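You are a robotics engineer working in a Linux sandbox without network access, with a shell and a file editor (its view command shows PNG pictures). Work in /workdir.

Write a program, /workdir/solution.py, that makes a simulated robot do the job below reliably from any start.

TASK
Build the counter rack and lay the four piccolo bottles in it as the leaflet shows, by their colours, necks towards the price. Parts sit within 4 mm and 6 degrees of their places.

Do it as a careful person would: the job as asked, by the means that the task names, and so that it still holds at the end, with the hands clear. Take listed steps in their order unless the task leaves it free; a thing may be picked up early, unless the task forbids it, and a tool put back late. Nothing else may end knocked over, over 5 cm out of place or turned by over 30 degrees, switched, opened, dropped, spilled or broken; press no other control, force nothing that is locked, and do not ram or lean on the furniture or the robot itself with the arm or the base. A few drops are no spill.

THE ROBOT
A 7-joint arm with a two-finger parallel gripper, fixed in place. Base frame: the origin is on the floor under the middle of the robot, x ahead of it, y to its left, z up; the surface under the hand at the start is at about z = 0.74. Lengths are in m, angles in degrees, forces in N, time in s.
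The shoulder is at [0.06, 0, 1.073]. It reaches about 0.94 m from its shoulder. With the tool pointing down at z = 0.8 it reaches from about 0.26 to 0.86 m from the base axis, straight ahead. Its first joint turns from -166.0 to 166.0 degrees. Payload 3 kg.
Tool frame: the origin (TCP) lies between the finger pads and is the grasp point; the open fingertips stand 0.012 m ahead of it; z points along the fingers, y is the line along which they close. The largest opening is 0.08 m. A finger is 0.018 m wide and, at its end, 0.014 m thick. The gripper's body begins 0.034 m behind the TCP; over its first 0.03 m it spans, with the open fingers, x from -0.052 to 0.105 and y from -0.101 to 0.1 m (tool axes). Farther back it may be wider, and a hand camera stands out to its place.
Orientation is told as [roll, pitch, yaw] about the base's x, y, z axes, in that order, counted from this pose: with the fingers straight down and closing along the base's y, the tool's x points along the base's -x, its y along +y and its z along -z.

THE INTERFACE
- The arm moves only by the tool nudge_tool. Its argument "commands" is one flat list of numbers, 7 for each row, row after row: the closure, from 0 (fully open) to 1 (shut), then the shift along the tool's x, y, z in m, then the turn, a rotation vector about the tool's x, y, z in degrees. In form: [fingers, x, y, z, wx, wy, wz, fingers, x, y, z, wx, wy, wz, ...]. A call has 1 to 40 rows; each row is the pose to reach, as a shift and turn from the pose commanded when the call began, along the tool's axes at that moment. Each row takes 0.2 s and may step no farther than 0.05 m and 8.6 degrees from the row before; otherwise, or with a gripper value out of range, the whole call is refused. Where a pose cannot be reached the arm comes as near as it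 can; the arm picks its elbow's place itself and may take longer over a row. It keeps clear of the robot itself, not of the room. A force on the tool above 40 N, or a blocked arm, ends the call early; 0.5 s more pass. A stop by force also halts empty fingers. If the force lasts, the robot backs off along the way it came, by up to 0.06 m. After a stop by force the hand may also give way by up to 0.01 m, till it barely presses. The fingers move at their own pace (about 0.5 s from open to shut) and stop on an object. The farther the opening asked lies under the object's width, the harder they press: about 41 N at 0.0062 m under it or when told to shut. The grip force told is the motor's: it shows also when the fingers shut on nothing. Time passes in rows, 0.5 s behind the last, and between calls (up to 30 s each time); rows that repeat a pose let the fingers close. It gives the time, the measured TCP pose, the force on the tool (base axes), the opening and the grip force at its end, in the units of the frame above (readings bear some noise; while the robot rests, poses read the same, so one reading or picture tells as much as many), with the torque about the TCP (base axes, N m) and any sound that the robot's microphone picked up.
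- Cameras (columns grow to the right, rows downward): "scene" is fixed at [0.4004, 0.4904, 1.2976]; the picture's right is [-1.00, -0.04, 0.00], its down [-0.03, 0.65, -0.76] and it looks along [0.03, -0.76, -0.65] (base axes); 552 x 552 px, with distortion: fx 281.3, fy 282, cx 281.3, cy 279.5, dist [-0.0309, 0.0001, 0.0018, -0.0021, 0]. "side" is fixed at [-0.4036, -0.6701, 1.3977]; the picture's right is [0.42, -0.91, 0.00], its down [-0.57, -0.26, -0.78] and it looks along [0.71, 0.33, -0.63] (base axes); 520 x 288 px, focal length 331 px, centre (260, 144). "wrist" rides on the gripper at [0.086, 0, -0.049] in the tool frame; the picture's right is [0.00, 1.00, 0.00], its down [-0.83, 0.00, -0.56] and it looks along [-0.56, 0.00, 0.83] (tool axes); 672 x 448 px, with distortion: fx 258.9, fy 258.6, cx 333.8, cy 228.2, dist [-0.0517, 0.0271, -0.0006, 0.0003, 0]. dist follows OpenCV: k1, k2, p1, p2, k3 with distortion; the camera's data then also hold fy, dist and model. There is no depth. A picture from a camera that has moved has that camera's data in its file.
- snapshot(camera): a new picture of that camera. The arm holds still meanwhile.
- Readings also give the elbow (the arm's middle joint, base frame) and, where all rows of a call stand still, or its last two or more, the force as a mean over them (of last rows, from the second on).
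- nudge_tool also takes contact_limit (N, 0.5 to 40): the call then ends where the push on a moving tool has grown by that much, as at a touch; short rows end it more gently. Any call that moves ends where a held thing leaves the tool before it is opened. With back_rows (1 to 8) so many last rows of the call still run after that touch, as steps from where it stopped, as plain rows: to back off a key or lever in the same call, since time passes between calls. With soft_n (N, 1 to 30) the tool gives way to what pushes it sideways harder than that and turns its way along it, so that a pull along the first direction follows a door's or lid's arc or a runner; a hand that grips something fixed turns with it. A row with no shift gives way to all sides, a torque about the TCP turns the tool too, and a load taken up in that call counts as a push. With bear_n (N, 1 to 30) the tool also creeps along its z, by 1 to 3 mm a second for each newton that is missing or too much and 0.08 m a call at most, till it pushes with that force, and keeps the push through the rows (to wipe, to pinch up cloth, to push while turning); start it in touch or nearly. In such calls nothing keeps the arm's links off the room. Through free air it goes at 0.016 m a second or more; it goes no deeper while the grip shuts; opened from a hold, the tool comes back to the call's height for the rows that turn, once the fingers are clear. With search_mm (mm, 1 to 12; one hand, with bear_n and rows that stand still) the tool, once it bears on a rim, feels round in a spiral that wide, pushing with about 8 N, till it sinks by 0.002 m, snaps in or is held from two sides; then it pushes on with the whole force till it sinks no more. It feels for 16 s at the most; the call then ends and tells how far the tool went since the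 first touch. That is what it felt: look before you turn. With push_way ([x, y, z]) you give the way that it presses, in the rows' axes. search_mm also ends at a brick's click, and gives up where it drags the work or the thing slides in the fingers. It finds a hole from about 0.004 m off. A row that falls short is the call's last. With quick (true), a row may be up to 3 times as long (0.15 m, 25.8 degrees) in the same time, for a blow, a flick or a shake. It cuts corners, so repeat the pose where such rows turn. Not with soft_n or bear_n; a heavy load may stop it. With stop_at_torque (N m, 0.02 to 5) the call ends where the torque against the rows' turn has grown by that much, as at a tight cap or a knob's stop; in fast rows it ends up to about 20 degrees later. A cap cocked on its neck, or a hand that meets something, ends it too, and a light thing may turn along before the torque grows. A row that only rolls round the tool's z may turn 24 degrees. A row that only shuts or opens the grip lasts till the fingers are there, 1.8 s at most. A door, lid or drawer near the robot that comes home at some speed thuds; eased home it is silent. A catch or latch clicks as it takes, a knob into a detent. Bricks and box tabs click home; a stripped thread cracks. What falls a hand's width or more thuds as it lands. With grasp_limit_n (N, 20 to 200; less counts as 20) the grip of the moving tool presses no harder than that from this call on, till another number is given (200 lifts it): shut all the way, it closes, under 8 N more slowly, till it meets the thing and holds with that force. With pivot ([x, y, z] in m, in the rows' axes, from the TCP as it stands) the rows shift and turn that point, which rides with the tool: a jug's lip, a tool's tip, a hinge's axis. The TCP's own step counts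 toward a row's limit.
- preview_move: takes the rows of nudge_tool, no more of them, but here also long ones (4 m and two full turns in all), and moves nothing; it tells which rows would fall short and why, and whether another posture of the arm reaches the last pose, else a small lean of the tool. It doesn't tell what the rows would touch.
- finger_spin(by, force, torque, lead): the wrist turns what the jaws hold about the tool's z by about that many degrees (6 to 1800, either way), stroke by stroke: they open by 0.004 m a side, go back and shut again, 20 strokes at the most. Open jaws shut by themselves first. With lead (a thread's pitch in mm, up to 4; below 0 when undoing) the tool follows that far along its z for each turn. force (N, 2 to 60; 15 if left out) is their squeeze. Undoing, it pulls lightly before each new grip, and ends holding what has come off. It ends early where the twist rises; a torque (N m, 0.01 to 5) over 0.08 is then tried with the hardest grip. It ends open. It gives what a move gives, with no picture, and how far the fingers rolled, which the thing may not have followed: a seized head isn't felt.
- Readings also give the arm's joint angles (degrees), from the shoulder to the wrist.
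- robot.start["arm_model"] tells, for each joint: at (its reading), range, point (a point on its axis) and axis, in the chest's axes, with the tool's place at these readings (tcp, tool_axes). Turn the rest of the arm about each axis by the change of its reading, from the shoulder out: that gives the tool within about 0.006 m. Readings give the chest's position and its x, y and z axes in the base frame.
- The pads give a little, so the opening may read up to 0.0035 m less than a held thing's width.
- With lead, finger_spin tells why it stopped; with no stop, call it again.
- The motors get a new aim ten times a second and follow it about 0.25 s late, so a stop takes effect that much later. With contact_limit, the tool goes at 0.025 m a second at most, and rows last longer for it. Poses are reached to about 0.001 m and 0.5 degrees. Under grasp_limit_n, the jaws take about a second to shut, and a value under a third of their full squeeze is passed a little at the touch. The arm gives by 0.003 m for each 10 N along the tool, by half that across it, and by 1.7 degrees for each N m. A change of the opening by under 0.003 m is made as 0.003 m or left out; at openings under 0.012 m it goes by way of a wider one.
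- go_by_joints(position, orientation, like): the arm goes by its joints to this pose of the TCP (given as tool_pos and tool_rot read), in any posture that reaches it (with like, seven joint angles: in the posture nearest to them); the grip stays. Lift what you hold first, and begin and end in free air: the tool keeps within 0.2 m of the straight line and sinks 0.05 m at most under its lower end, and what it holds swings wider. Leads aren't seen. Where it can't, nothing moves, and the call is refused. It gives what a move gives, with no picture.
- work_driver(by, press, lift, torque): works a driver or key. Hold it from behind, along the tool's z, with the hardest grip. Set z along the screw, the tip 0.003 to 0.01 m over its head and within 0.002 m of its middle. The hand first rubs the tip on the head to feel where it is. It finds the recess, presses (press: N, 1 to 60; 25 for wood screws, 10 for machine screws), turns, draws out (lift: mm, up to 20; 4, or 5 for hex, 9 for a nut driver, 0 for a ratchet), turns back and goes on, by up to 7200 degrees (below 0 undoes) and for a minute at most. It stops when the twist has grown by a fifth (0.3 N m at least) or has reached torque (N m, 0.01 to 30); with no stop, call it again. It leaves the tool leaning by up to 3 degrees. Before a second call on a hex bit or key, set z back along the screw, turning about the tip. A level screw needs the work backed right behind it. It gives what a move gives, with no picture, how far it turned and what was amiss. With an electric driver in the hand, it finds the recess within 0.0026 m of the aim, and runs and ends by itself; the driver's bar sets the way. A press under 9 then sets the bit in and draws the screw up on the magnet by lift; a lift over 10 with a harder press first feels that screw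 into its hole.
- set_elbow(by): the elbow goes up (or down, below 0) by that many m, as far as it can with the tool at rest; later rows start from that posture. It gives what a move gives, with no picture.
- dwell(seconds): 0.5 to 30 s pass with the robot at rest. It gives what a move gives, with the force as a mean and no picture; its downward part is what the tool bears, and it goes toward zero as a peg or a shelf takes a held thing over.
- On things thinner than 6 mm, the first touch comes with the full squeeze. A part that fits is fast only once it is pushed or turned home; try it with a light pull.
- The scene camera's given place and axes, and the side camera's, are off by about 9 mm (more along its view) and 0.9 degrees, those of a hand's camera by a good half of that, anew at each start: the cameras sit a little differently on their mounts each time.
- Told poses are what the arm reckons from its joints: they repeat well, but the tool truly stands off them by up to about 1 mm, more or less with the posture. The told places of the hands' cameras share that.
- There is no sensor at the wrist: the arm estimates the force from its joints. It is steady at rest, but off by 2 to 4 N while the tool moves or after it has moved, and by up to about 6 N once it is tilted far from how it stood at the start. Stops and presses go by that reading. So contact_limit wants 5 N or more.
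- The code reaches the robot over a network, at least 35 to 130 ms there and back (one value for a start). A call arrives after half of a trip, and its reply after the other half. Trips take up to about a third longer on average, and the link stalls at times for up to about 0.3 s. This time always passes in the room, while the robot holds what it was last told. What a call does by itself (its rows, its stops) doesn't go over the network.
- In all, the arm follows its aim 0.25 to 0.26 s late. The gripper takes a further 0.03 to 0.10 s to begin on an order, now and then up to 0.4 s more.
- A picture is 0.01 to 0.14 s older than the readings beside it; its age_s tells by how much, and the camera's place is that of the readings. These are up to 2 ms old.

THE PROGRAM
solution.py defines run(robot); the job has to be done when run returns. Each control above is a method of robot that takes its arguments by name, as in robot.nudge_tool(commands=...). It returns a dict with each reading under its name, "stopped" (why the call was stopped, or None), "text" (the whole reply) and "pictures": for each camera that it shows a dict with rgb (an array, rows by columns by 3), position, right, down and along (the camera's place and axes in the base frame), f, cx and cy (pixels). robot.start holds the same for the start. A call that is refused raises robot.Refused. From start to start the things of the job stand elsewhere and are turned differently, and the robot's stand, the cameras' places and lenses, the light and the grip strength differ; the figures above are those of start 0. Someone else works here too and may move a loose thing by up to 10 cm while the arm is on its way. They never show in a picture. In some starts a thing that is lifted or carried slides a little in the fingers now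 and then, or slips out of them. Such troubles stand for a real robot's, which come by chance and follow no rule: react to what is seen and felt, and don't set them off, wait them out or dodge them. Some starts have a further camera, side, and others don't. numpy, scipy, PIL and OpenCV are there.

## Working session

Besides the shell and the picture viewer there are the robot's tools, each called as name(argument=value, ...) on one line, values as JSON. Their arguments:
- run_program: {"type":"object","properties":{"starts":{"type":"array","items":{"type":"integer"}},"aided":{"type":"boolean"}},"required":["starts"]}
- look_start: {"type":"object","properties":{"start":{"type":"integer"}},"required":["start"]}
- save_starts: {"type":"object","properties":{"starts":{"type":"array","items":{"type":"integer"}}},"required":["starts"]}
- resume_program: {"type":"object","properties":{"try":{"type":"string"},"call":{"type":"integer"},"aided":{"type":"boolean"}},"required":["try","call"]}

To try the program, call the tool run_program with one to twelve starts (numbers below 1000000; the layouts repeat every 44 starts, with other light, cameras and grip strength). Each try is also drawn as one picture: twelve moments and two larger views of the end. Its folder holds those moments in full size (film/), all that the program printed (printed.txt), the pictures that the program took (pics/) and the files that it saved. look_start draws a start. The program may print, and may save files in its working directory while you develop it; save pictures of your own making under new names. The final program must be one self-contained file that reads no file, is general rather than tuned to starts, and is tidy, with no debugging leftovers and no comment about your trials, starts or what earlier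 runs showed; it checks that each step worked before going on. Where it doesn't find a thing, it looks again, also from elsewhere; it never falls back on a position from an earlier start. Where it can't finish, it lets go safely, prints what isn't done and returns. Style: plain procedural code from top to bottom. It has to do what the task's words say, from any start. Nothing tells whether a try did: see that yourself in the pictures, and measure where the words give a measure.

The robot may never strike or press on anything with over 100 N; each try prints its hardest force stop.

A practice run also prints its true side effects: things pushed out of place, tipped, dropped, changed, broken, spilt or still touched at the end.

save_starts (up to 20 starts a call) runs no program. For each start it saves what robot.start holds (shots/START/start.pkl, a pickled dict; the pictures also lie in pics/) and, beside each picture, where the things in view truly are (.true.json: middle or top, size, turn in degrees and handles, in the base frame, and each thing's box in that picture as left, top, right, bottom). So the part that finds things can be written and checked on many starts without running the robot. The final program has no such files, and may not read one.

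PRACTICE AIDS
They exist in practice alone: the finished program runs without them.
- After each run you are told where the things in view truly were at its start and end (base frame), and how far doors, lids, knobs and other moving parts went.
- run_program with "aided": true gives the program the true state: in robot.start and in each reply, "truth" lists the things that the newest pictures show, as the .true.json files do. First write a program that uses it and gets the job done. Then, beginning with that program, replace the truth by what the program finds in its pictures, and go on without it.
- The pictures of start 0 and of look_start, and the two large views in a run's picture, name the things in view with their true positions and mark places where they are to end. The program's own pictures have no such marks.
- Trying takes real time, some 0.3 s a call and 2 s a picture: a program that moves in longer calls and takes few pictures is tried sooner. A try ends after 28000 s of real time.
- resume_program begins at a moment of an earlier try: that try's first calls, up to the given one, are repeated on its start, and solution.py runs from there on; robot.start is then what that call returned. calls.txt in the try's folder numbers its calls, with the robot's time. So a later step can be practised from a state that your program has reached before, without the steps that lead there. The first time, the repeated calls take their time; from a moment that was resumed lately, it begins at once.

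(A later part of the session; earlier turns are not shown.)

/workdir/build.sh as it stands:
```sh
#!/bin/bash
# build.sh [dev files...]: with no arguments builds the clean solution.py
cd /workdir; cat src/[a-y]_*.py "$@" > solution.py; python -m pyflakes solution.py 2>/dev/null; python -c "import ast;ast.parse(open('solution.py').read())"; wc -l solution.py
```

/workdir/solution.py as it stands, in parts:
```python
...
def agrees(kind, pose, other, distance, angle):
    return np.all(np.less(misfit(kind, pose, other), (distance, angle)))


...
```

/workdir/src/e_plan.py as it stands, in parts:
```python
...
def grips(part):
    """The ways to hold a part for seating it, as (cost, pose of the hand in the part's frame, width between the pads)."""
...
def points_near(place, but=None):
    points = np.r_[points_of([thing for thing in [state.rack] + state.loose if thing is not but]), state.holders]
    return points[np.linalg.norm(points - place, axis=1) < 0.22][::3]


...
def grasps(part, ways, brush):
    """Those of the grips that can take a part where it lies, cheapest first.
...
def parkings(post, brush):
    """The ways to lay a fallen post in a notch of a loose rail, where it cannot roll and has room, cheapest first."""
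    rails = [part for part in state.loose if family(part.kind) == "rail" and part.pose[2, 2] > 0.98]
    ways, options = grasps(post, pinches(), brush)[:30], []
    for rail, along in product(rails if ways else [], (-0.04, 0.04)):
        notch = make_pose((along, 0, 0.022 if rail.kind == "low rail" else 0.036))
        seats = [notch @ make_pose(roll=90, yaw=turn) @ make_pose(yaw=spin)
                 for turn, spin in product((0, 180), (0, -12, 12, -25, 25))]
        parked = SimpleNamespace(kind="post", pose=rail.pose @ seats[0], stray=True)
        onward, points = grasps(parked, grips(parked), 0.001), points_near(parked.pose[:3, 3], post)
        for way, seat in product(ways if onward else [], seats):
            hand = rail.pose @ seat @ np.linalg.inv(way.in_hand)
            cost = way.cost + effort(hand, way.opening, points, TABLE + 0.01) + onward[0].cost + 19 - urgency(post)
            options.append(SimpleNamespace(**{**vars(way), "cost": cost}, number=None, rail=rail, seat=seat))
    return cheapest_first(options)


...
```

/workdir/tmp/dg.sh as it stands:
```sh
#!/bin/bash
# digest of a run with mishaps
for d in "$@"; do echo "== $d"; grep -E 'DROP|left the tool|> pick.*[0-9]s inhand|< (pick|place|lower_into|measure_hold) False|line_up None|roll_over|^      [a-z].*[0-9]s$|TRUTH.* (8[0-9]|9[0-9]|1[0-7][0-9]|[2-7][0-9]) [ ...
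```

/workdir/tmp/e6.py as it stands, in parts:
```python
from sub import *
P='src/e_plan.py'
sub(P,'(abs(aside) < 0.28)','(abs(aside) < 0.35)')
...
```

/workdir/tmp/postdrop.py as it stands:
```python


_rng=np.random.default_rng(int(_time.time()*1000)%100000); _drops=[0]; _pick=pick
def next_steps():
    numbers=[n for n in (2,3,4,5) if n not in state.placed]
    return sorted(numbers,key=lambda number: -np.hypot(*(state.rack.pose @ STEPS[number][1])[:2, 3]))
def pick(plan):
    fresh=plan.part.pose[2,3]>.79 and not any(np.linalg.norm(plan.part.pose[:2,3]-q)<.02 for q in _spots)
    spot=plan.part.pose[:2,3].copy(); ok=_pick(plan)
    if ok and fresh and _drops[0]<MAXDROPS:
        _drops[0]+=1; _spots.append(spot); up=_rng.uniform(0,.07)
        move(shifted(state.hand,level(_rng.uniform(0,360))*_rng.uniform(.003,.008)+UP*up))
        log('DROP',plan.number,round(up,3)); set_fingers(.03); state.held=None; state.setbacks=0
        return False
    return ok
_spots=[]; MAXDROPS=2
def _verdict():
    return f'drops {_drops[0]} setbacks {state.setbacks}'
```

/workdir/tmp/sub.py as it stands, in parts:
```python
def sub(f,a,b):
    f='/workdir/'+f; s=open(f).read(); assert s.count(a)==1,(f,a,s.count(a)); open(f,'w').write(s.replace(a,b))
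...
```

resume_program(try="041_start142", call=178, aided=true)

```text
start 142: the program ran to its end; ended at 598 s after 102 calls; force stops 0; side effects: none; picture: runs/047_start142/film.png
truly, at the start (base frame, m): rack plinth middle [0.366, 0.414, 0.767], turned 10.0 degrees; rack post middle [0.635, 0.353, 0.798], turned -45.0 degrees; rack post middle [0.677, 0.311, 0.798], turned -45.0 degrees; rack post middle [0.72, 0.268, 0.798], turned -45.0 degrees; rack post middle [0.763, 0.226, 0.798], turned -45.0 degrees; low cradle rail middle [0.636, 0.225, 0.762], turned -45.0 degrees; tall cradle rail middle [0.572, 0.161, 0.768], turned -45.0 degrees; piccolo bottle middle [0.149, 0.626, 0.775], turned 41.0 degrees; piccolo bottle middle [0.093, 0.578, 0.775], turned 41.0 degrees; piccolo bottle middle [0.204, 0.675, 0.775], turned 41.0 degrees; piccolo bottle middle [0.259, 0.724, 0.775], turned 41.0 degrees; parts board middle [0.176, 0.648, 0.747], turned -49.0 degrees
truly, at the end (base frame, m): rack plinth middle [0.365, 0.413, 0.767], turned 10.0 degrees; rack post middle [0.454, 0.487, 0.807], turned 12.0 degrees; rack post middle [0.277, 0.339, 0.807], turned -114.0 degrees; rack post middle [0.474, 0.376, 0.807], turned -11.0 degrees; rack post middle [0.257, 0.451, 0.807], turned -7.0 degrees; low cradle rail middle [0.636, 0.225, 0.762], turned -45.0 degrees; tall cradle rail middle [0.572, 0.161, 0.768], turned -45.0 degrees; piccolo bottle middle [0.149, 0.626, 0.775], turned 41.0 degrees; piccolo bottle middle [0.093, 0.578, 0.775], turned 41.0 degrees; piccolo bottle middle [0.204, 0.675, 0.775], turned 41.0 degrees; piccolo bottle middle [0.259, 0.724, 0.775], turned 41.0 degrees; leaflet middle [0.606, 0.667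, 0.873], turned -46.0 degrees; parts board middle [0.629, 0.218, 0.754], turned -45.0 degrees
Not done: step 1, a green bottle.
Not done: step 2, a pink bottle.
Not done: step 7, a low rail.
Not done: step 8, a tall rail.
Not done: step 9, a pink bottle.
Not done: step 10, a green bottle.
placed 4 pics 26 cpu 53 drops 0 setbacks 2
```

```bash
cd /workdir; tmp/dg.sh runs/047_start142; grep -n "best_plan\|TRUTH leaf" runs/047_start142/log.txt | cut -c1-200
```

```text
== runs/047_start142
      post(619.6 498.5 751.2 | 89.7 0.0 40.1) m-0.07/51s
 > pick plan 31.1 #None o0.076 post(619.6 498.5 751.2 | 89.7 0.0 40.1) m-0.07/51s inhand(-4.0 -0.0 14.5 | -90.0 -0.0 180.0)
 > park plan 31.1 #None o0.076 post(620.2 499.4 749.8 | 89.6 0.0 41.1) m-0.07/51s inhand(-4.0 -0.0 14.5 | -90.0 -0.0 180.0)
  > put_back
  < put_back None 
  TRUTH rack post [0.665, 0.196, 0.772] -44.0 90 35
      post(664.4 196.3 772.7 | 89.8 -0.9 -44.3) m+0.06/51s
 > pick plan 21.1 #4 o0.036000000000000004 post(664.4 196.3 772.7 | 89.8 -0.9 -44.3) m+0.06/51s inhand(-22.6 0.0 10.6 | -66.0
   [53] the held thing left the tool; the commanded pose is now the measured one 
  < line_up None  
 < place False 
  TRUTH rack post [0.491, 0.286, 0.759] -161.0 111 103
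      post(491.1 286.5 762.0 | 69.0 -0.3 47.8) m+0.08/151s
 > pick plan -27.3 #4 o0.036000000000000004 post(491.1 286.5 762.0 | 69.0 -0.3 47.8) m+0.08/151s inhand(-15.5 -0.0 6.9 | -114
   [91] search
84: < best_plan plan 31.1 #None o0.076 post(619.6 498.5 751.2 | 89.7 0.0 40.1) m-0.07/51s inhand(-4.0 -0.0 14.5 | -90.0 -0.0 180.0)  
139: < best_plan plan 21.1 #4 o0.036000000000000004 post(664.4 196.3 772.7 | 89.8 -0.9 -44.3) m+0.06/51s inhand(-22.6 0.0 10.6 | -66.0 0.0 90.0)  
229: < best_plan plan -27.3 #4 o0.036000000000000004 post(491.1 286.5 762.0 | 69.0 -0.3 47.8) m+0.08/151s inhand(-15.5 -0.0 6.9 | -114.7 13.7 -96.2)  
```

```bash
cd /workdir; cat > tmp/e7.py <<'E'
import sys; sys.path.insert(0,'tmp')
from sub import *
sub('src/e_plan.py','''        onward, points = grasps(parked, grips(parked), 0.001), points_near(parked.pose[:3, 3], post)
''','''        if agrees("post", post.pose, parked.pose, 0.01, 15):
            return []
        onward, points = grasps(parked, grips(parked), 0.001), points_near(parked.pose[:3, 3], post)
''')
E
cat tmp/sub.py; python tmp/e7.py; ./build.sh tmp/devhook.py tmp/postdrop.py; grep -n -A2 'if agrees("post"' solution.py
```

```text
def sub(f,a,b):
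    f='/workdir/'+f; s=open(f).read(); assert s.count(a)==1,(f,a,s.count(a)); open(f,'w').write(s.replace(a,b))
def subf(f,name,new):
    """replace a whole top-level function"""
    import re
    f='/workdir/'+f; s=open(f).read()
    m=re.search(r'^def '+name+r'\(.*?(?=^\S|\Z)',s[0:],re.S|re.M) 
    i=s.index('def '+name+'(') if s.startswith('def '+name+'(') else s.index('\ndef '+name+'(')+1
    m=re.search(r'\n\n\n(?=\S)',s[i:]); j=i+m.start()+1 if m else len(s)
    open(f,'w').write(s[:i]+new.strip('\n')+'\n'+s[j:])
1459 solution.py
1032:        if agrees("post", post.pose, parked.pose, 0.01, 15):
1033-            return []
1034-        onward, points = grasps(parked, grips(parked), 0.001), points_near(parked.pose[:3, 3], post)
```

run_program(starts=[152,153,154,155,156,157,158,159], aided=true)

```text
start 152: the program ran to its end; ended at 475 s after 221 calls; force stops 0; side effects: none; picture: runs/048_start152/film.png
truly, at the start (base frame, m): rack plinth middle [0.347, 0.368, 0.767], turned -35.0 degrees; rack post middle [0.587, 0.282, 0.798], turned -35.0 degrees; rack post middle [0.636, 0.247, 0.798], turned -35.0 degrees; rack post middle [0.685, 0.213, 0.798], turned -35.0 degrees; rack post middle [0.734, 0.178, 0.798], turned -35.0 degrees; low cradle rail middle [0.619, 0.198, 0.762], turned 151.0 degrees; tall cradle rail middle [0.57, 0.085, 0.768], turned 151.0 degrees; piccolo bottle middle [0.108, 0.584, 0.775], turned 54.0 degrees; piccolo bottle middle [0.064, 0.525, 0.775], turned 54.0 degrees; piccolo bottle middle [0.151, 0.644, 0.775], turned 54.0 degrees; piccolo bottle middle [0.195, 0.704, 0.775], turned 54.0 degrees; parts board middle [0.603, 0.148, 0.754], turned -35.0 degrees
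truly, at the end (base frame, m): rack plinth middle [0.349, 0.369, 0.767], turned -35.0 degrees; rack post middle [0.463, 0.358, 0.807], turned 109.0 degrees; rack post middle [0.234, 0.379, 0.807], turned -176.0 degrees; rack post middle [0.398, 0.265, 0.807], turned -14.0 degrees; rack post middle [0.3, 0.473, 0.807], turned 20.0 degrees; low cradle rail middle [0.619, 0.198, 0.762], turned 151.0 degrees; tall cradle rail middle [0.571, 0.085, 0.768], turned 151.0 degrees; piccolo bottle middle [0.108, 0.584, 0.775], turned 54.0 degrees; piccolo bottle middle [0.064, 0.525, 0.775], turned 54.0 degrees; piccolo bottle middle [0.151, 0.644, 0.775], turned 54.0 degrees; piccolo bottle middle [0.195, 0.704, 0.775], turned 54.0 degrees; leaflet middle [0.616, 0.604, 0.873], turned -41.0 degrees; parts board middle [0.603, 0.148, 0.754], turned -35.0 degrees
Not done: step 1, a green bottle.
Not done: step 2, a pink bottle.
Not done: step 7, a low rail.
Not done: step 8, a tall rail.
Not done: step 9, a pink bottle.
Not done: step 10, a green bottle.
placed 4 pics 55 cpu 103 drops 2 setbacks 2

start 153: the program ran to its end; ended at 428 s after 213 calls; force stops 0; side effects: none; picture: runs/048_start153/film.png
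truly, at the start (base frame, m): rack plinth middle [0.511, 0.382, 0.767], turned 52.0 degrees; rack post middle [0.722, 0.285, 0.798], turned -46.0 degrees; rack post middle [0.764, 0.242, 0.798], turned -46.0 degrees; rack post middle [0.806, 0.199, 0.798], turned -46.0 degrees; rack post middle [0.848, 0.156, 0.798], turned -46.0 degrees; low cradle rail middle [0.707, 0.182, 0.762], turned -71.0 degrees; tall cradle rail middle [0.656, 0.095, 0.768], turned -46.0 degrees; piccolo bottle middle [0.242, 0.62, 0.775], turned 47.0 degrees; piccolo bottle middle [0.192, 0.565, 0.775], turned 47.0 degrees; piccolo bottle middle [0.293, 0.674, 0.775], turned 47.0 degrees; piccolo bottle middle [0.343, 0.728, 0.775], turned 47.0 degrees; parts board middle [0.713, 0.151, 0.754], turned -46.0 degrees
truly, at the end (base frame, m): rack plinth middle [0.515, 0.382, 0.767], turned 52.0 degrees; rack post middle [0.499, 0.268, 0.807], turned -159.0 degrees; rack post middle [0.409, 0.337, 0.807], turned -97.0 degrees; rack post middle [0.621, 0.426, 0.807], turned -8.0 degrees; rack post middle [0.531, 0.495, 0.807], turned -20.0 degrees; low cradle rail middle [0.707, 0.182, 0.762], turned -71.0 degrees; tall cradle rail middle [0.656, 0.095, 0.768], turned -46.0 degrees; piccolo bottle middle [0.242, 0.62, 0.775], turned 47.0 degrees; piccolo bottle middle [0.192, 0.565, 0.775], turned 47.0 degrees; piccolo bottle middle [0.293, 0.674, 0.775], turned 47.0 degrees; piccolo bottle middle [0.343, 0.728, 0.775], turned 47.0 degrees; leaflet middle [0.788, 0.558, 0.873], turned -52.0 degrees; parts board middle [0.713, 0.151, 0.754], turned -46.0 degrees
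Not done: step 1, a green bottle.
Not done: step 2, a pink bottle.
Not done: step 7, a low rail.
Not done: step 8, a tall rail.
Not done: step 9, a pink bottle.
Not done: step 10, a green bottle.
placed 4 pics 52 cpu 76 drops 2 setbacks 2

start 154: the program ran to its end; ended at 300 s after 174 calls; force stops 0; side effects: none; picture: runs/048_start154/film.png
truly, at the start (base frame, m): rack plinth middle [0.391, -0.307, 0.767], turned -169.0 degrees; rack post middle [0.27, -0.519, 0.798], turned -134.0 degrees; rack post middle [0.228, -0.561, 0.798], turned -134.0 degrees; rack post middle [0.186, -0.604, 0.798], turned -134.0 degrees; rack post middle [0.144, -0.647, 0.798], turned -134.0 degrees; low cradle rail middle [0.181, -0.538, 0.762], turned -139.0 degrees; tall cradle rail middle [0.079, -0.457, 0.768], turned -134.0 degrees; piccolo bottle middle [0.578, -0.054, 0.775], turned -46.0 degrees; piccolo bottle middle [0.527, -0.001, 0.775], turned -46.0 degrees; piccolo bottle middle [0.629, -0.108, 0.775], turned -46.0 degrees; piccolo bottle middle [0.68, -0.162, 0.775], turned -46.0 degrees; parts board middle [0.601, -0.082, 0.747], turned -136.0 degrees
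truly, at the end (base frame, m): rack plinth middle [0.39, -0.307, 0.767], turned -169.0 degrees; rack post middle [0.303, -0.381, 0.807], turned -127.0 degrees; rack post middle [0.281, -0.27, 0.807], turned 156.0 degrees; rack post middle [0.478, -0.232, 0.807], turned -91.0 degrees; rack post middle [0.499, -0.345, 0.807], turned -101.0 degrees; low cradle rail middle [0.181, -0.538, 0.762], turned -139.0 degrees; tall cradle rail middle [0.079, -0.457, 0.768], turned -134.0 degrees; piccolo bottle middle [0.578, -0.054, 0.775], turned -46.0 degrees; piccolo bottle middle [0.527, -0.001, 0.775], turned -46.0 degrees; piccolo bottle middle [0.629, -0.108, 0.775], turned -46.0 degrees; piccolo bottle middle [0.68, -0.162, 0.775], turned -46.0 degrees; leaflet middle [0.531, -0.565, 0.873], turned -141.0 degrees; parts board middle [0.136, -0.513, 0.754], turned -134.0 degrees
Not done: step 1, a green bottle.
Not done: step 2, a pink bottle.
Not done: step 7, a low rail.
Not done: step 8, a tall rail.
Not done: step 9, a pink bottle.
Not done: step 10, a green bottle.
placed 4 pics 47 cpu 56 drops 2 setbacks 1

start 155: the program ran to its end; ended at 463 s after 222 calls; force stops 0; side effects: none; picture: runs/048_start155/film.png
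truly, at the start (base frame, m): rack plinth middle [0.393, 0.432, 0.767], turned -115.0 degrees; rack post middle [0.625, 0.329, 0.798], turned -47.0 degrees; rack post middle [0.666, 0.285, 0.798], turned -47.0 degrees; rack post middle [0.707, 0.241, 0.798], turned -47.0 degrees; rack post middle [0.747, 0.197, 0.798], turned -47.0 degrees; low cradle rail middle [0.62, 0.202, 0.762], turned -47.0 degrees; tall cradle rail middle [0.554, 0.14, 0.768], turned -47.0 degrees; piccolo bottle middle [0.129, 0.65, 0.775], turned 45.0 degrees; piccolo bottle middle [0.076, 0.597, 0.775], turned 45.0 degrees; piccolo bottle middle [0.181, 0.702, 0.775], turned 45.0 degrees; piccolo bottle middle [0.234, 0.754, 0.775], turned 45.0 degrees; parts board middle [0.613, 0.195, 0.754], turned -47.0 degrees
truly, at the end (base frame, m): rack plinth middle [0.394, 0.432, 0.767], turned -115.0 degrees; rack post middle [0.404, 0.318, 0.807], turned -26.0 degrees; rack post middle [0.3, 0.365, 0.807], turned 165.0 degrees; rack post middle [0.487, 0.499, 0.807], turned -78.0 degrees; rack post middle [0.384, 0.547, 0.807], turned -13.0 degrees; low cradle rail middle [0.62, 0.202, 0.762], turned -47.0 degrees; tall cradle rail middle [0.554, 0.14, 0.768], turned -47.0 degrees; piccolo bottle middle [0.129, 0.65, 0.775], turned 45.0 degrees; piccolo bottle middle [0.076, 0.597, 0.775], turned 45.0 degrees; piccolo bottle middle [0.181, 0.702, 0.775], turned 45.0 degrees; piccolo bottle middle [0.234, 0.754, 0.775], turned 45.0 degrees; leaflet middle [0.628, 0.664, 0.873], turned -37.0 degrees; parts board middle [0.613, 0.195, 0.754], turned -47.0 degrees
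Not done: step 1, a green bottle.
Not done: step 2, a pink bottle.
Not done: step 7, a low rail.
Not done: step 8, a tall rail.
Not done: step 9, a pink bottle.
Not done: step 10, a green bottle.
placed 4 pics 56 cpu 157 drops 2 setbacks 6

start 156: the program ran to its end; ended at 467 s after 240 calls; force stops 1, the hardest at 40 N; side effects: none; picture: runs/048_start156/film.png
truly, at the start (base frame, m): rack plinth middle [0.392, 0.413, 0.767], turned -4.0 degrees; rack post middle [0.665, 0.262, 0.798], turned -41.0 degrees; rack post middle [0.71, 0.222, 0.798], turned -41.0 degrees; rack post middle [0.756, 0.183, 0.798], turned -41.0 degrees; rack post middle [0.801, 0.144, 0.798], turned -41.0 degrees; low cradle rail middle [0.674, 0.135, 0.762], turned -41.0 degrees; tall cradle rail middle [0.615, 0.067, 0.768], turned -41.0 degrees; piccolo bottle middle [0.156, 0.62, 0.775], turned 50.0 degrees; piccolo bottle middle [0.109, 0.564, 0.775], turned 50.0 degrees; piccolo bottle middle [0.204, 0.677, 0.775], turned 50.0 degrees; piccolo bottle middle [0.251, 0.734, 0.775], turned 50.0 degrees; leaflet middle [0.704, 0.553, 0.873], turned -48.0 degrees; parts board middle [0.181, 0.646, 0.747], turned -40.0 degrees
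truly, at the end (base frame, m): rack plinth middle [0.39, 0.414, 0.767], turned -4.0 degrees; rack post middle [0.293, 0.476, 0.807], turned 100.0 degrees; rack post middle [0.286, 0.362, 0.807], turned 123.0 degrees; rack post middle [0.486, 0.351, 0.807], turned -29.0 degrees; rack post middle [0.493, 0.464, 0.807], turned -11.0 degrees; low cradle rail middle [0.675, 0.134, 0.762], turned -41.0 degrees; tall cradle rail middle [0.615, 0.066, 0.768], turned -41.0 degrees; piccolo bottle middle [0.156, 0.62, 0.775], turned 50.0 degrees; piccolo bottle middle [0.109, 0.564, 0.775], turned 50.0 degrees; piccolo bottle middle [0.204, 0.677, 0.775], turned 50.0 degrees; piccolo bottle middle [0.251, 0.734, 0.775], turned 50.0 degrees; leaflet middle [0.704, 0.553, 0.873], turned -48.0 degrees
Not done: step 1, a green bottle.
Not done: step 2, a pink bottle.
Not done: step 7, a low rail.
Not done: step 8, a tall rail.
Not done: step 9, a pink bottle.
Not done: step 10, a green bottle.
placed 4 pics 55 cpu 74 drops 2 setbacks 3

start 157: the program ran to its end; ended at 457 s after 235 calls; force stops 0; side effects: none; picture: runs/048_start157/film.png
truly, at the start (base frame, m): rack plinth middle [0.399, 0.349, 0.767], turned 138.0 degrees; rack post middle [0.653, 0.251, 0.798], turned -52.0 degrees; rack post middle [0.69, 0.204, 0.798], turned -52.0 degrees; rack post middle [0.727, 0.156, 0.798], turned -52.0 degrees; rack post middle [0.764, 0.109, 0.798], turned -52.0 degrees; low cradle rail middle [0.638, 0.124, 0.762], turned -52.0 degrees; tall cradle rail middle [0.595, 0.086, 0.768], turned -43.0 degrees; piccolo bottle middle [0.148, 0.535, 0.775], turned 41.0 degrees; piccolo bottle middle [0.093, 0.486, 0.775], turned 41.0 degrees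; piccolo bottle middle [0.204, 0.583, 0.775], turned 41.0 degrees; piccolo bottle middle [0.26, 0.632, 0.775], turned 41.0 degrees; parts board middle [0.63, 0.118, 0.754], turned -52.0 degrees
truly, at the end (base frame, m): rack plinth middle [0.4, 0.349, 0.767], turned 138.0 degrees; rack post middle [0.287, 0.372, 0.807], turned -53.0 degrees; rack post middle [0.436, 0.24, 0.807], turned -76.0 degrees; rack post middle [0.512, 0.325, 0.807], turned -16.0 degrees; rack post middle [0.363, 0.458, 0.807], turned -13.0 degrees; low cradle rail middle [0.638, 0.124, 0.762], turned -52.0 degrees; tall cradle rail middle [0.595, 0.086, 0.768], turned -43.0 degrees; piccolo bottle middle [0.148, 0.535, 0.775], turned 41.0 degrees; piccolo bottle middle [0.093, 0.486, 0.775], turned 41.0 degrees; piccolo bottle middle [0.204, 0.583, 0.775], turned 41.0 degrees; piccolo bottle middle [0.26, 0.632, 0.775], turned 41.0 degrees; leaflet middle [0.682, 0.534, 0.873], turned -53.0 degrees; parts board middle [0.63, 0.118, 0.754], turned -52.0 degrees
Not done: step 1, a green bottle.
Not done: step 2, a pink bottle.
Not done: step 7, a low rail.
Not done: step 8, a tall rail.
Not done: step 9, a pink bottle.
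Not done: step 10, a green bottle.
placed 4 pics 57 cpu 103 drops 2 setbacks 3

start 158: the program ran to its end; ended at 371 s after 174 calls; force stops 0; side effects: none; picture: runs/048_start158/film.png
truly, at the start (base frame, m): rack plinth middle [0.438, 0.448, 0.767], turned 87.0 degrees; rack post middle [0.674, 0.361, 0.798], turned -47.0 degrees; rack post middle [0.715, 0.317, 0.798], turned -47.0 degrees; rack post middle [0.756, 0.274, 0.798], turned -47.0 degrees; rack post middle [0.797, 0.23, 0.798], turned -47.0 degrees; low cradle rail middle [0.67, 0.234, 0.762], turned -47.0 degrees; tall cradle rail middle [0.604, 0.172, 0.768], turned -47.0 degrees; piccolo bottle middle [0.156, 0.691, 0.775], turned 41.0 degrees; piccolo bottle middle [0.1, 0.642, 0.775], turned 41.0 degrees; piccolo bottle middle [0.211, 0.74, 0.775], turned 41.0 degrees; piccolo bottle middle [0.267, 0.788, 0.775], turned 41.0 degrees
truly, at the end (base frame, m): rack plinth middle [0.438, 0.448, 0.767], turned 87.0 degrees; rack post middle [0.376, 0.352, 0.807], turned 38.0 degrees; rack post middle [0.388, 0.552, 0.807], turned -17.0 degrees; rack post middle [0.501, 0.545, 0.807], turned -57.0 degrees; rack post middle [0.489, 0.346, 0.807], turned -37.0 degrees; low cradle rail middle [0.67, 0.234, 0.762], turned -47.0 degrees; tall cradle rail middle [0.604, 0.172, 0.768], turned -47.0 degrees; piccolo bottle middle [0.156, 0.691, 0.775], turned 41.0 degrees; piccolo bottle middle [0.1, 0.642, 0.775], turned 41.0 degrees; piccolo bottle middle [0.211, 0.74, 0.775], turned 41.0 degrees; piccolo bottle middle [0.267, 0.788, 0.775], turned 41.0 degrees; leaflet middle [0.695, 0.619, 0.873], turned -42.0 degrees; parts board middle [0.662, 0.227,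 0.754], turned -47.0 degrees
Not done: step 1, a green bottle.
Not done: step 2, a pink bottle.
Not done: step 7, a low rail.
Not done: step 8, a tall rail.
Not done: step 9, a pink bottle.
Not done: step 10, a green bottle.
placed 4 pics 45 cpu 127 drops 2 setbacks 1

start 159: the program ran to its end; ended at 322 s after 174 calls; force stops 0; side effects: none; picture: runs/048_start159/film.png
truly, at the start (base frame, m): rack plinth middle [0.392, 0.397, 0.767], turned -102.0 degrees; rack post middle [0.626, 0.29, 0.798], turned -44.0 degrees; rack post middle [0.669, 0.249, 0.798], turned -44.0 degrees; rack post middle [0.713, 0.207, 0.798], turned -44.0 degrees; rack post middle [0.756, 0.166, 0.798], turned -44.0 degrees; low cradle rail middle [0.629, 0.163, 0.762], turned -44.0 degrees; tall cradle rail middle [0.567, 0.098, 0.768], turned -44.0 degrees; piccolo bottle middle [0.168, 0.61, 0.775], turned 37.0 degrees; piccolo bottle middle [0.109, 0.565, 0.775], turned 37.0 degrees; piccolo bottle middle [0.227, 0.655, 0.775], turned 37.0 degrees; piccolo bottle middle [0.286, 0.699, 0.775], turned 37.0 degrees; parts board middle [0.198, 0.63, 0.747], turned -53.0 degrees
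truly, at the end (base frame, m): rack plinth middle [0.391, 0.398, 0.767], turned -102.0 degrees; rack post middle [0.468, 0.484, 0.807], turned 12.0 degrees; rack post middle [0.314, 0.312, 0.807], turned -120.0 degrees; rack post middle [0.357, 0.508, 0.807], turned 16.0 degrees; rack post middle [0.425, 0.288, 0.807], turned -24.0 degrees; low cradle rail middle [0.629, 0.163, 0.762], turned -44.0 degrees; tall cradle rail middle [0.567, 0.098, 0.768], turned -44.0 degrees; piccolo bottle middle [0.168, 0.61, 0.775], turned 37.0 degrees; piccolo bottle middle [0.109, 0.565, 0.775], turned 37.0 degrees; piccolo bottle middle [0.227, 0.655, 0.775], turned 37.0 degrees; piccolo bottle middle [0.286, 0.699, 0.775], turned 37.0 degrees; leaflet middle [0.687, 0.618, 0.873], turned -36.0 degrees; parts board middle [0.622, 0.156, 0.754], turned -44.0 degrees
Not done: step 1, a green bottle.
Not done: step 2, a pink bottle.
Not done: step 7, a low rail.
Not done: step 8, a tall rail.
Not done: step 9, a pink bottle.
Not done: step 10, a green bottle.
placed 4 pics 44 cpu 57 drops 2 setbacks 1
```

```bash
cd /workdir; tmp/dg.sh runs/048_start155 runs/048_start156 runs/048_start157; grep -n -B8 -A8 "passed its limit" runs/048_start156/log.txt | cut -c1-200; cat tmp/cfg.py tmp/drop.py
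```

```text
== runs/048_start155
 > find_rack [0, 45, -45 ..7]
 < find_rack True 
 DROP 2 0.039
  TRUTH rack post [0.619, 0.313, 0.801] -34.0 26 17
      post(706.6 240.3 797.9 | -0.2 0.1 -14.8) m+0.19/143s
      post(665.8 284.4 798.6 | 0.2 -0.1 -172.0) m+0.18/141s
      post(747.4 196.0 797.6 | -179.9 0.0 156.3) m+0.16/149s
      post(618.6 315.4 800.0 | 2.5 29.8 -99.4) m+0.02/143s
 > pick plan -1.8 #2 o0.036000000000000004 post(665.8 284.4 798.6 | 0.2 -0.1 -172.0) m+0.18/141s inhand(-0.0 0.0 17.0 | -180.
 DROP 2 0.029
  TRUTH rack post [0.652, 0.318, 0.763] -19.0 90 46
      post(748.0 195.9 797.7 | -179.8 -0.1 156.3) m+0.16/44s
      post(707.0 240.2 797.9 | -0.2 0.1 -14.8) m+0.13/44s
      post(618.5 313.9 799.9 | 2.6 29.9 -99.4) m+0.02/45s
 > pick plan -0.8 #2 o0.036000000000000004 post(707.0 240.2 797.9 | -0.2 0.1 -14.8) m+0.13/44s inhand(0.0 0.0 17.0 | -180.0 -
 > pick plan 0.2 #4 o0.036000000000000004 post(748.0 195.9 797.7 | -179.8 -0.1 156.3) m+0.16/44s inhand(0.0 -0.0 17.0 | 0.0 0
 < best_plan None  
      post(619.7 311.3 798.9 | -2.7 25.9 -119.6) m+0.05/162s
      post(652.1 317.3 762.1 | 89.5 0.1 159.3) m-0.10/154s
 > pick plan -0.2 #3 o0.036000000000000004 post(619.7 311.3 798.9 | -2.7 25.9 -119.6) m+0.05/162s inhand(-0.0 -0.0 17.0 | -18
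 > pick plan 31.3 #None o0.076 post(652.1 317.3 762.1 | 89.5 0.1 159.3) m-0.10/154s inhand(0.0 0.0 14.5 | -90.0 24.0 0.0)
 > park plan 31.3 #None o0.076 post(651.9 317.5 763.1 | 89.7 0.1 159.4) m-0.10/154s inhand(0.0 0.0 14.5 | -90.0 24.0 0.0)
  > put_back
  < put_back None 
  TRUTH rack post [0.594, 0.232, 0.772] -47.0 90 34
      post(593.5 231.4 771.1 | 90.0 -24.9 132.7) m+0.10/48s
 > pick plan 14.0 #5 o0.036000000000000004 post(593.5 231.4 771.1 | 90.0 -24.9 132.7) m+0.10/48s inhand(-26.6 0.0 14.0 | -114
   [212] search
== runs/048_start156
 > find_rack [45, 0, -45 ..7]
 < find_rack True 
 DROP 3 0.064
  TRUTH rack post [0.693, 0.302, 0.766] -24.0 103 58
      post(692.2 301.9 766.1 | 102.5 -0.1 137.5) m+0.06/143s
 DROP 3 0.053
  TRUTH rack post [0.683, 0.178, 0.759] 83.0 90 65
      post(801.1 144.1 798.8 | 179.9 -0.0 -46.5) m+0.14/141s
      post(692.1 302.1 766.1 | 102.5 -0.1 137.6) m+0.12/47s
      post(683.2 177.8 759.4 | 90.4 0.4 82.9) m+0.07/149s
 > pick plan -0.4 #3 o0.036000000000000004 post(801.1 144.1 798.8 | 179.9 -0.0 -46.5) m+0.14/141s inhand(-0.0 0.0 17.0 | 0.0 
 > pick plan 8.1 #2 o0.036000000000000004 post(692.1 302.1 766.1 | 102.5 -0.1 137.6) m+0.12/47s inhand(-15.5 -0.0 6.9 | -66.0
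   [145] search
 > pick plan 24.8 #None o0.026000000000000002 post(683.2 177.8 759.4 | 90.4 0.4 82.9) m+0.07/149s inhand(41.0 0.0 4.6 | -90.0
  [158] the force on the tool passed its limit at 40 N (the readings are from after the stop); the commanded pose is now the 
 < pick False 
      post(683.5 178.8 759.0 | 90.6 0.4 83.7) m+0.08/48s
 > pick plan 27.2 #None o0.026000000000000002 post(683.5 178.8 759.0 | 90.6 0.4 83.7) m+0.08/48s inhand(-41.0 0.0 4.7 | -90.0
 > park plan 27.2 #None o0.026000000000000002 post(683.8 178.9 759.0 | 90.1 0.4 84.3) m+0.08/48s inhand(-41.0 0.0 4.7 | -90.0
  > put_back
  < put_back None 
  TRUTH rack post [0.707, 0.109, 0.772] -41.0 90 34
      post(706.2 108.8 771.6 | 90.7 0.2 -40.3) m+0.10/50s
 > pick plan 16.9 #4 o0.036000000000000004 post(706.2 108.8 771.6 | 90.7 0.2 -40.3) m+0.10/50s inhand(-27.0 -0.0 13.2 | -66.0
   [230] search
== runs/048_start157
 > find_rack [0, 45, -45 ..7]
 < find_rack True 
 DROP 4 0.067
  TRUTH rack post [0.571, 0.33, 0.75] 169.0 90 124
      post(690.1 203.4 800.1 | -0.3 0.3 0.0) m+0.16/143s
      post(571.5 329.6 751.7 | 90.1 0.3 169.5) m+0.09/152s
 > pick plan -1.9 #4 o0.036000000000000004 post(690.1 203.4 800.1 | -0.3 0.3 0.0) m+0.16/143s inhand(0.0 -0.0 17.0 | -180.0 0
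 DROP 4 0.056
  TRUTH rack post [0.685, 0.241, 0.763] -46.0 90 48
      post(571.2 329.6 751.8 | 90.1 0.3 169.5) m+0.12/51s
      post(685.1 240.1 764.1 | 90.1 -0.1 133.3) m+0.06/150s
 > pick plan 20.7 #None o0.076 post(571.2 329.6 751.8 | 90.1 0.3 169.5) m+0.12/51s inhand(0.0 -0.0 14.5 | -90.0 -36.0 -0.0)
  TRUTH rack post [0.558, 0.332, 0.75] 170.0 90 13
 < pick False 
  TRUTH rack post [0.553, 0.333, 0.75] -10.0 90 5
      post(553.6 332.8 750.1 | 89.8 -0.2 169.6) m+0.09/154s
      post(685.1 240.1 764.2 | 90.1 -0.1 133.4) m+0.05/49s
 > pick plan 33.6 #None o0.036000000000000004 post(685.1 240.1 764.2 | 90.1 -0.1 133.4) m+0.05/49s inhand(24.0 0.0 4.5 | -90.
 > park plan 33.6 #None o0.036000000000000004 post(685.2 240.5 764.3 | 89.7 -0.1 133.3) m+0.05/49s inhand(24.0 0.0 4.5 | -90.
  > put_back
  < put_back None 
  TRUTH rack post [0.614, 0.155, 0.772] -52.0 90 36
      post(553.4 332.8 750.2 | 89.8 -0.2 169.7) m+0.12/52s
      post(614.7 154.5 770.7 | 90.3 0.4 127.9) m+0.10/50s
 > pick plan 11.8 #2 o0.036000000000000004 post(614.7 154.5 770.7 | 90.3 0.4 127.9) m+0.10/50s inhand(-21.9 0.0 12.2 | -66.0 
 < best_plan None  
 > pick plan 24.2 #3 o0.036000000000000004 post(553.4 332.8 750.2 | 89.8 -0.2 169.7) m+0.12/52s inhand(-24.6 0.0 18.6 | -114.
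363-  [152] t 308.6 7 {'contact_limit': 14} [0.7239, 0.1717, 0.8389] [0.0, 0.1, -7.2] F [-2.5, -0.3, 0.1] w 0.0799 q [36, 44, -25, 94, 23, 48, 8]  
364-  [153] pic 38
365-  < best_fit post(683.3 177.6 758.9 | 90.6 0.4 83.2) m+0.03/143  
366-  [154] t 310.3 3  [0.7238, 0.1717, 0.8388] [0.0, 0.1, -7.2] F [-2.5, -0.2, 0.0] w 0.0264 q [36, 44, -25, 94, 23, 48, 8]  
367-  [155] t 312.5 2 {'contact_limit': 14} [0.7242, 0.1727, 0.8027] [-0.1, 0.6, -6.9] F [-2.5, -1.1, 1.2] w 0.0264 q [34, 48, -23, 92, 24, 46, 8]  
368-  [156] t 314.9 9 {'contact_limit': 12} [0.7247, 0.1737, 0.7651] [0.1, 0.7, -6.5] F [-1.7, -1.6, 5.2] w 0.0264 q [33, 52, -21, 90, 25, 43, 7]  
369-  [157] pic 39
370-  < best_fit post(683.3 178.0 759.1 | 90.1 0.4 83.2) m-0.14/190  
371:  [158] t 315.8 3  [0.7246, 0.174, 0.7652] [0.3, 0.5, -6.4] F [-0.3, -1.0, -0.1] w 0.0149 q [33, 52, -21, 90, 26, 43, 6] STOP stopped in row 1: the force on the tool passed its limit at 40 N (the 
372-  [159] t 317.0 3  [0.7246, 0.174, 0.7651] [0.3, 0.5, -6.4] F [-0.1, -0.7, 0.0] w 0.0261 q [33, 52, -21, 90, 26, 43, 6]  
373-  [160] t 318.5 5  [0.725, 0.1741, 0.8403] [0.3, 0.5, -6.4] F [-2.6, 0.9, 2.0] w 0.0261 q [34, 44, -23, 93, 22, 48, 8]  
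374-  [161] t 320.1 3  [0.725, 0.174, 0.8402] [0.3, 0.5, -6.4] F [-2.6, 0.9, 1.9] w 0.0799 q [34, 44, -23, 93, 22, 48, 8]  
375- < pick False cpu0.1 
376- [162] t 321.5 4  [0.7255, 0.174, 0.9499] [0.3, 0.5, -6.4] F [-1.8, 0.7, 1.9] w 0.0799 q [36, 34, -26, 92, 17, 59, 11]  
377- [163] t 322.6 3  [0.7254, 0.1735, 0.9499] [0.3, 0.5, -6.4] F [-1.5, 0.5, 1.7] w 0.0799 q [36, 34, -26, 92, 17, 59, 11]  
378- > survey [0.72 0.17 0.84]
379-  [164] t 324.2 5  [0.7257, 0.1743, 1.0846] [0.3, 0.5, -6.4] F [-1.5, -1.3, 0.6] w 0.0799 q [37, 28, -29, 81, 14, 75, 13]  

SEED=int(time.time()*1000)%100000 if (time:=__import__('time')) else 0
DROP={1,3,7,9}; UPS=(.0,.03); SHARE=(0,.01); ROLL=(0,3)
FPICK={0,1,3,6,7,8}; FPLACE={0,1,4,6,9}


_rng=np.random.default_rng(SEED); _dropped=set(); _pick=pick
def pick(plan):
    ok=_pick(plan)
    if ok and plan.number in DROP and plan.number not in _dropped:
        _dropped.add(plan.number); fam=family(state.held.kind)
        to=(state.rack.pose[:3,3]-state.hand[:3,3])*[1,1,0]
        up=_rng.uniform(*UPS); share=_rng.uniform(*SHARE)
        move(shifted(state.hand,UP*up))
        if share>0.15:
            top=points_of([state.rack])[:,2].max()+.045+up/2
            rise_to(top); move(shifted(state.hand,to*share))
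        else: move(shifted(state.hand,to*share+np.r_[_rng.normal(size=2)*.006,0]))
        if fam=="rail": move(shifted(state.hand,UP*.04)); move(state.hand@make_pose(roll=_rng.choice([-1,1])*_rng.uniform(*ROLL)))
        log('DROP',plan.number,round(up,3),round(share,2))
        set_fingers(.062 if fam=='bottle' else OPEN); state.held=None
        return False
    return ok
```

```bash
cd /workdir; ./build.sh tmp/devhook.py
```

```text
1441 solution.py
```

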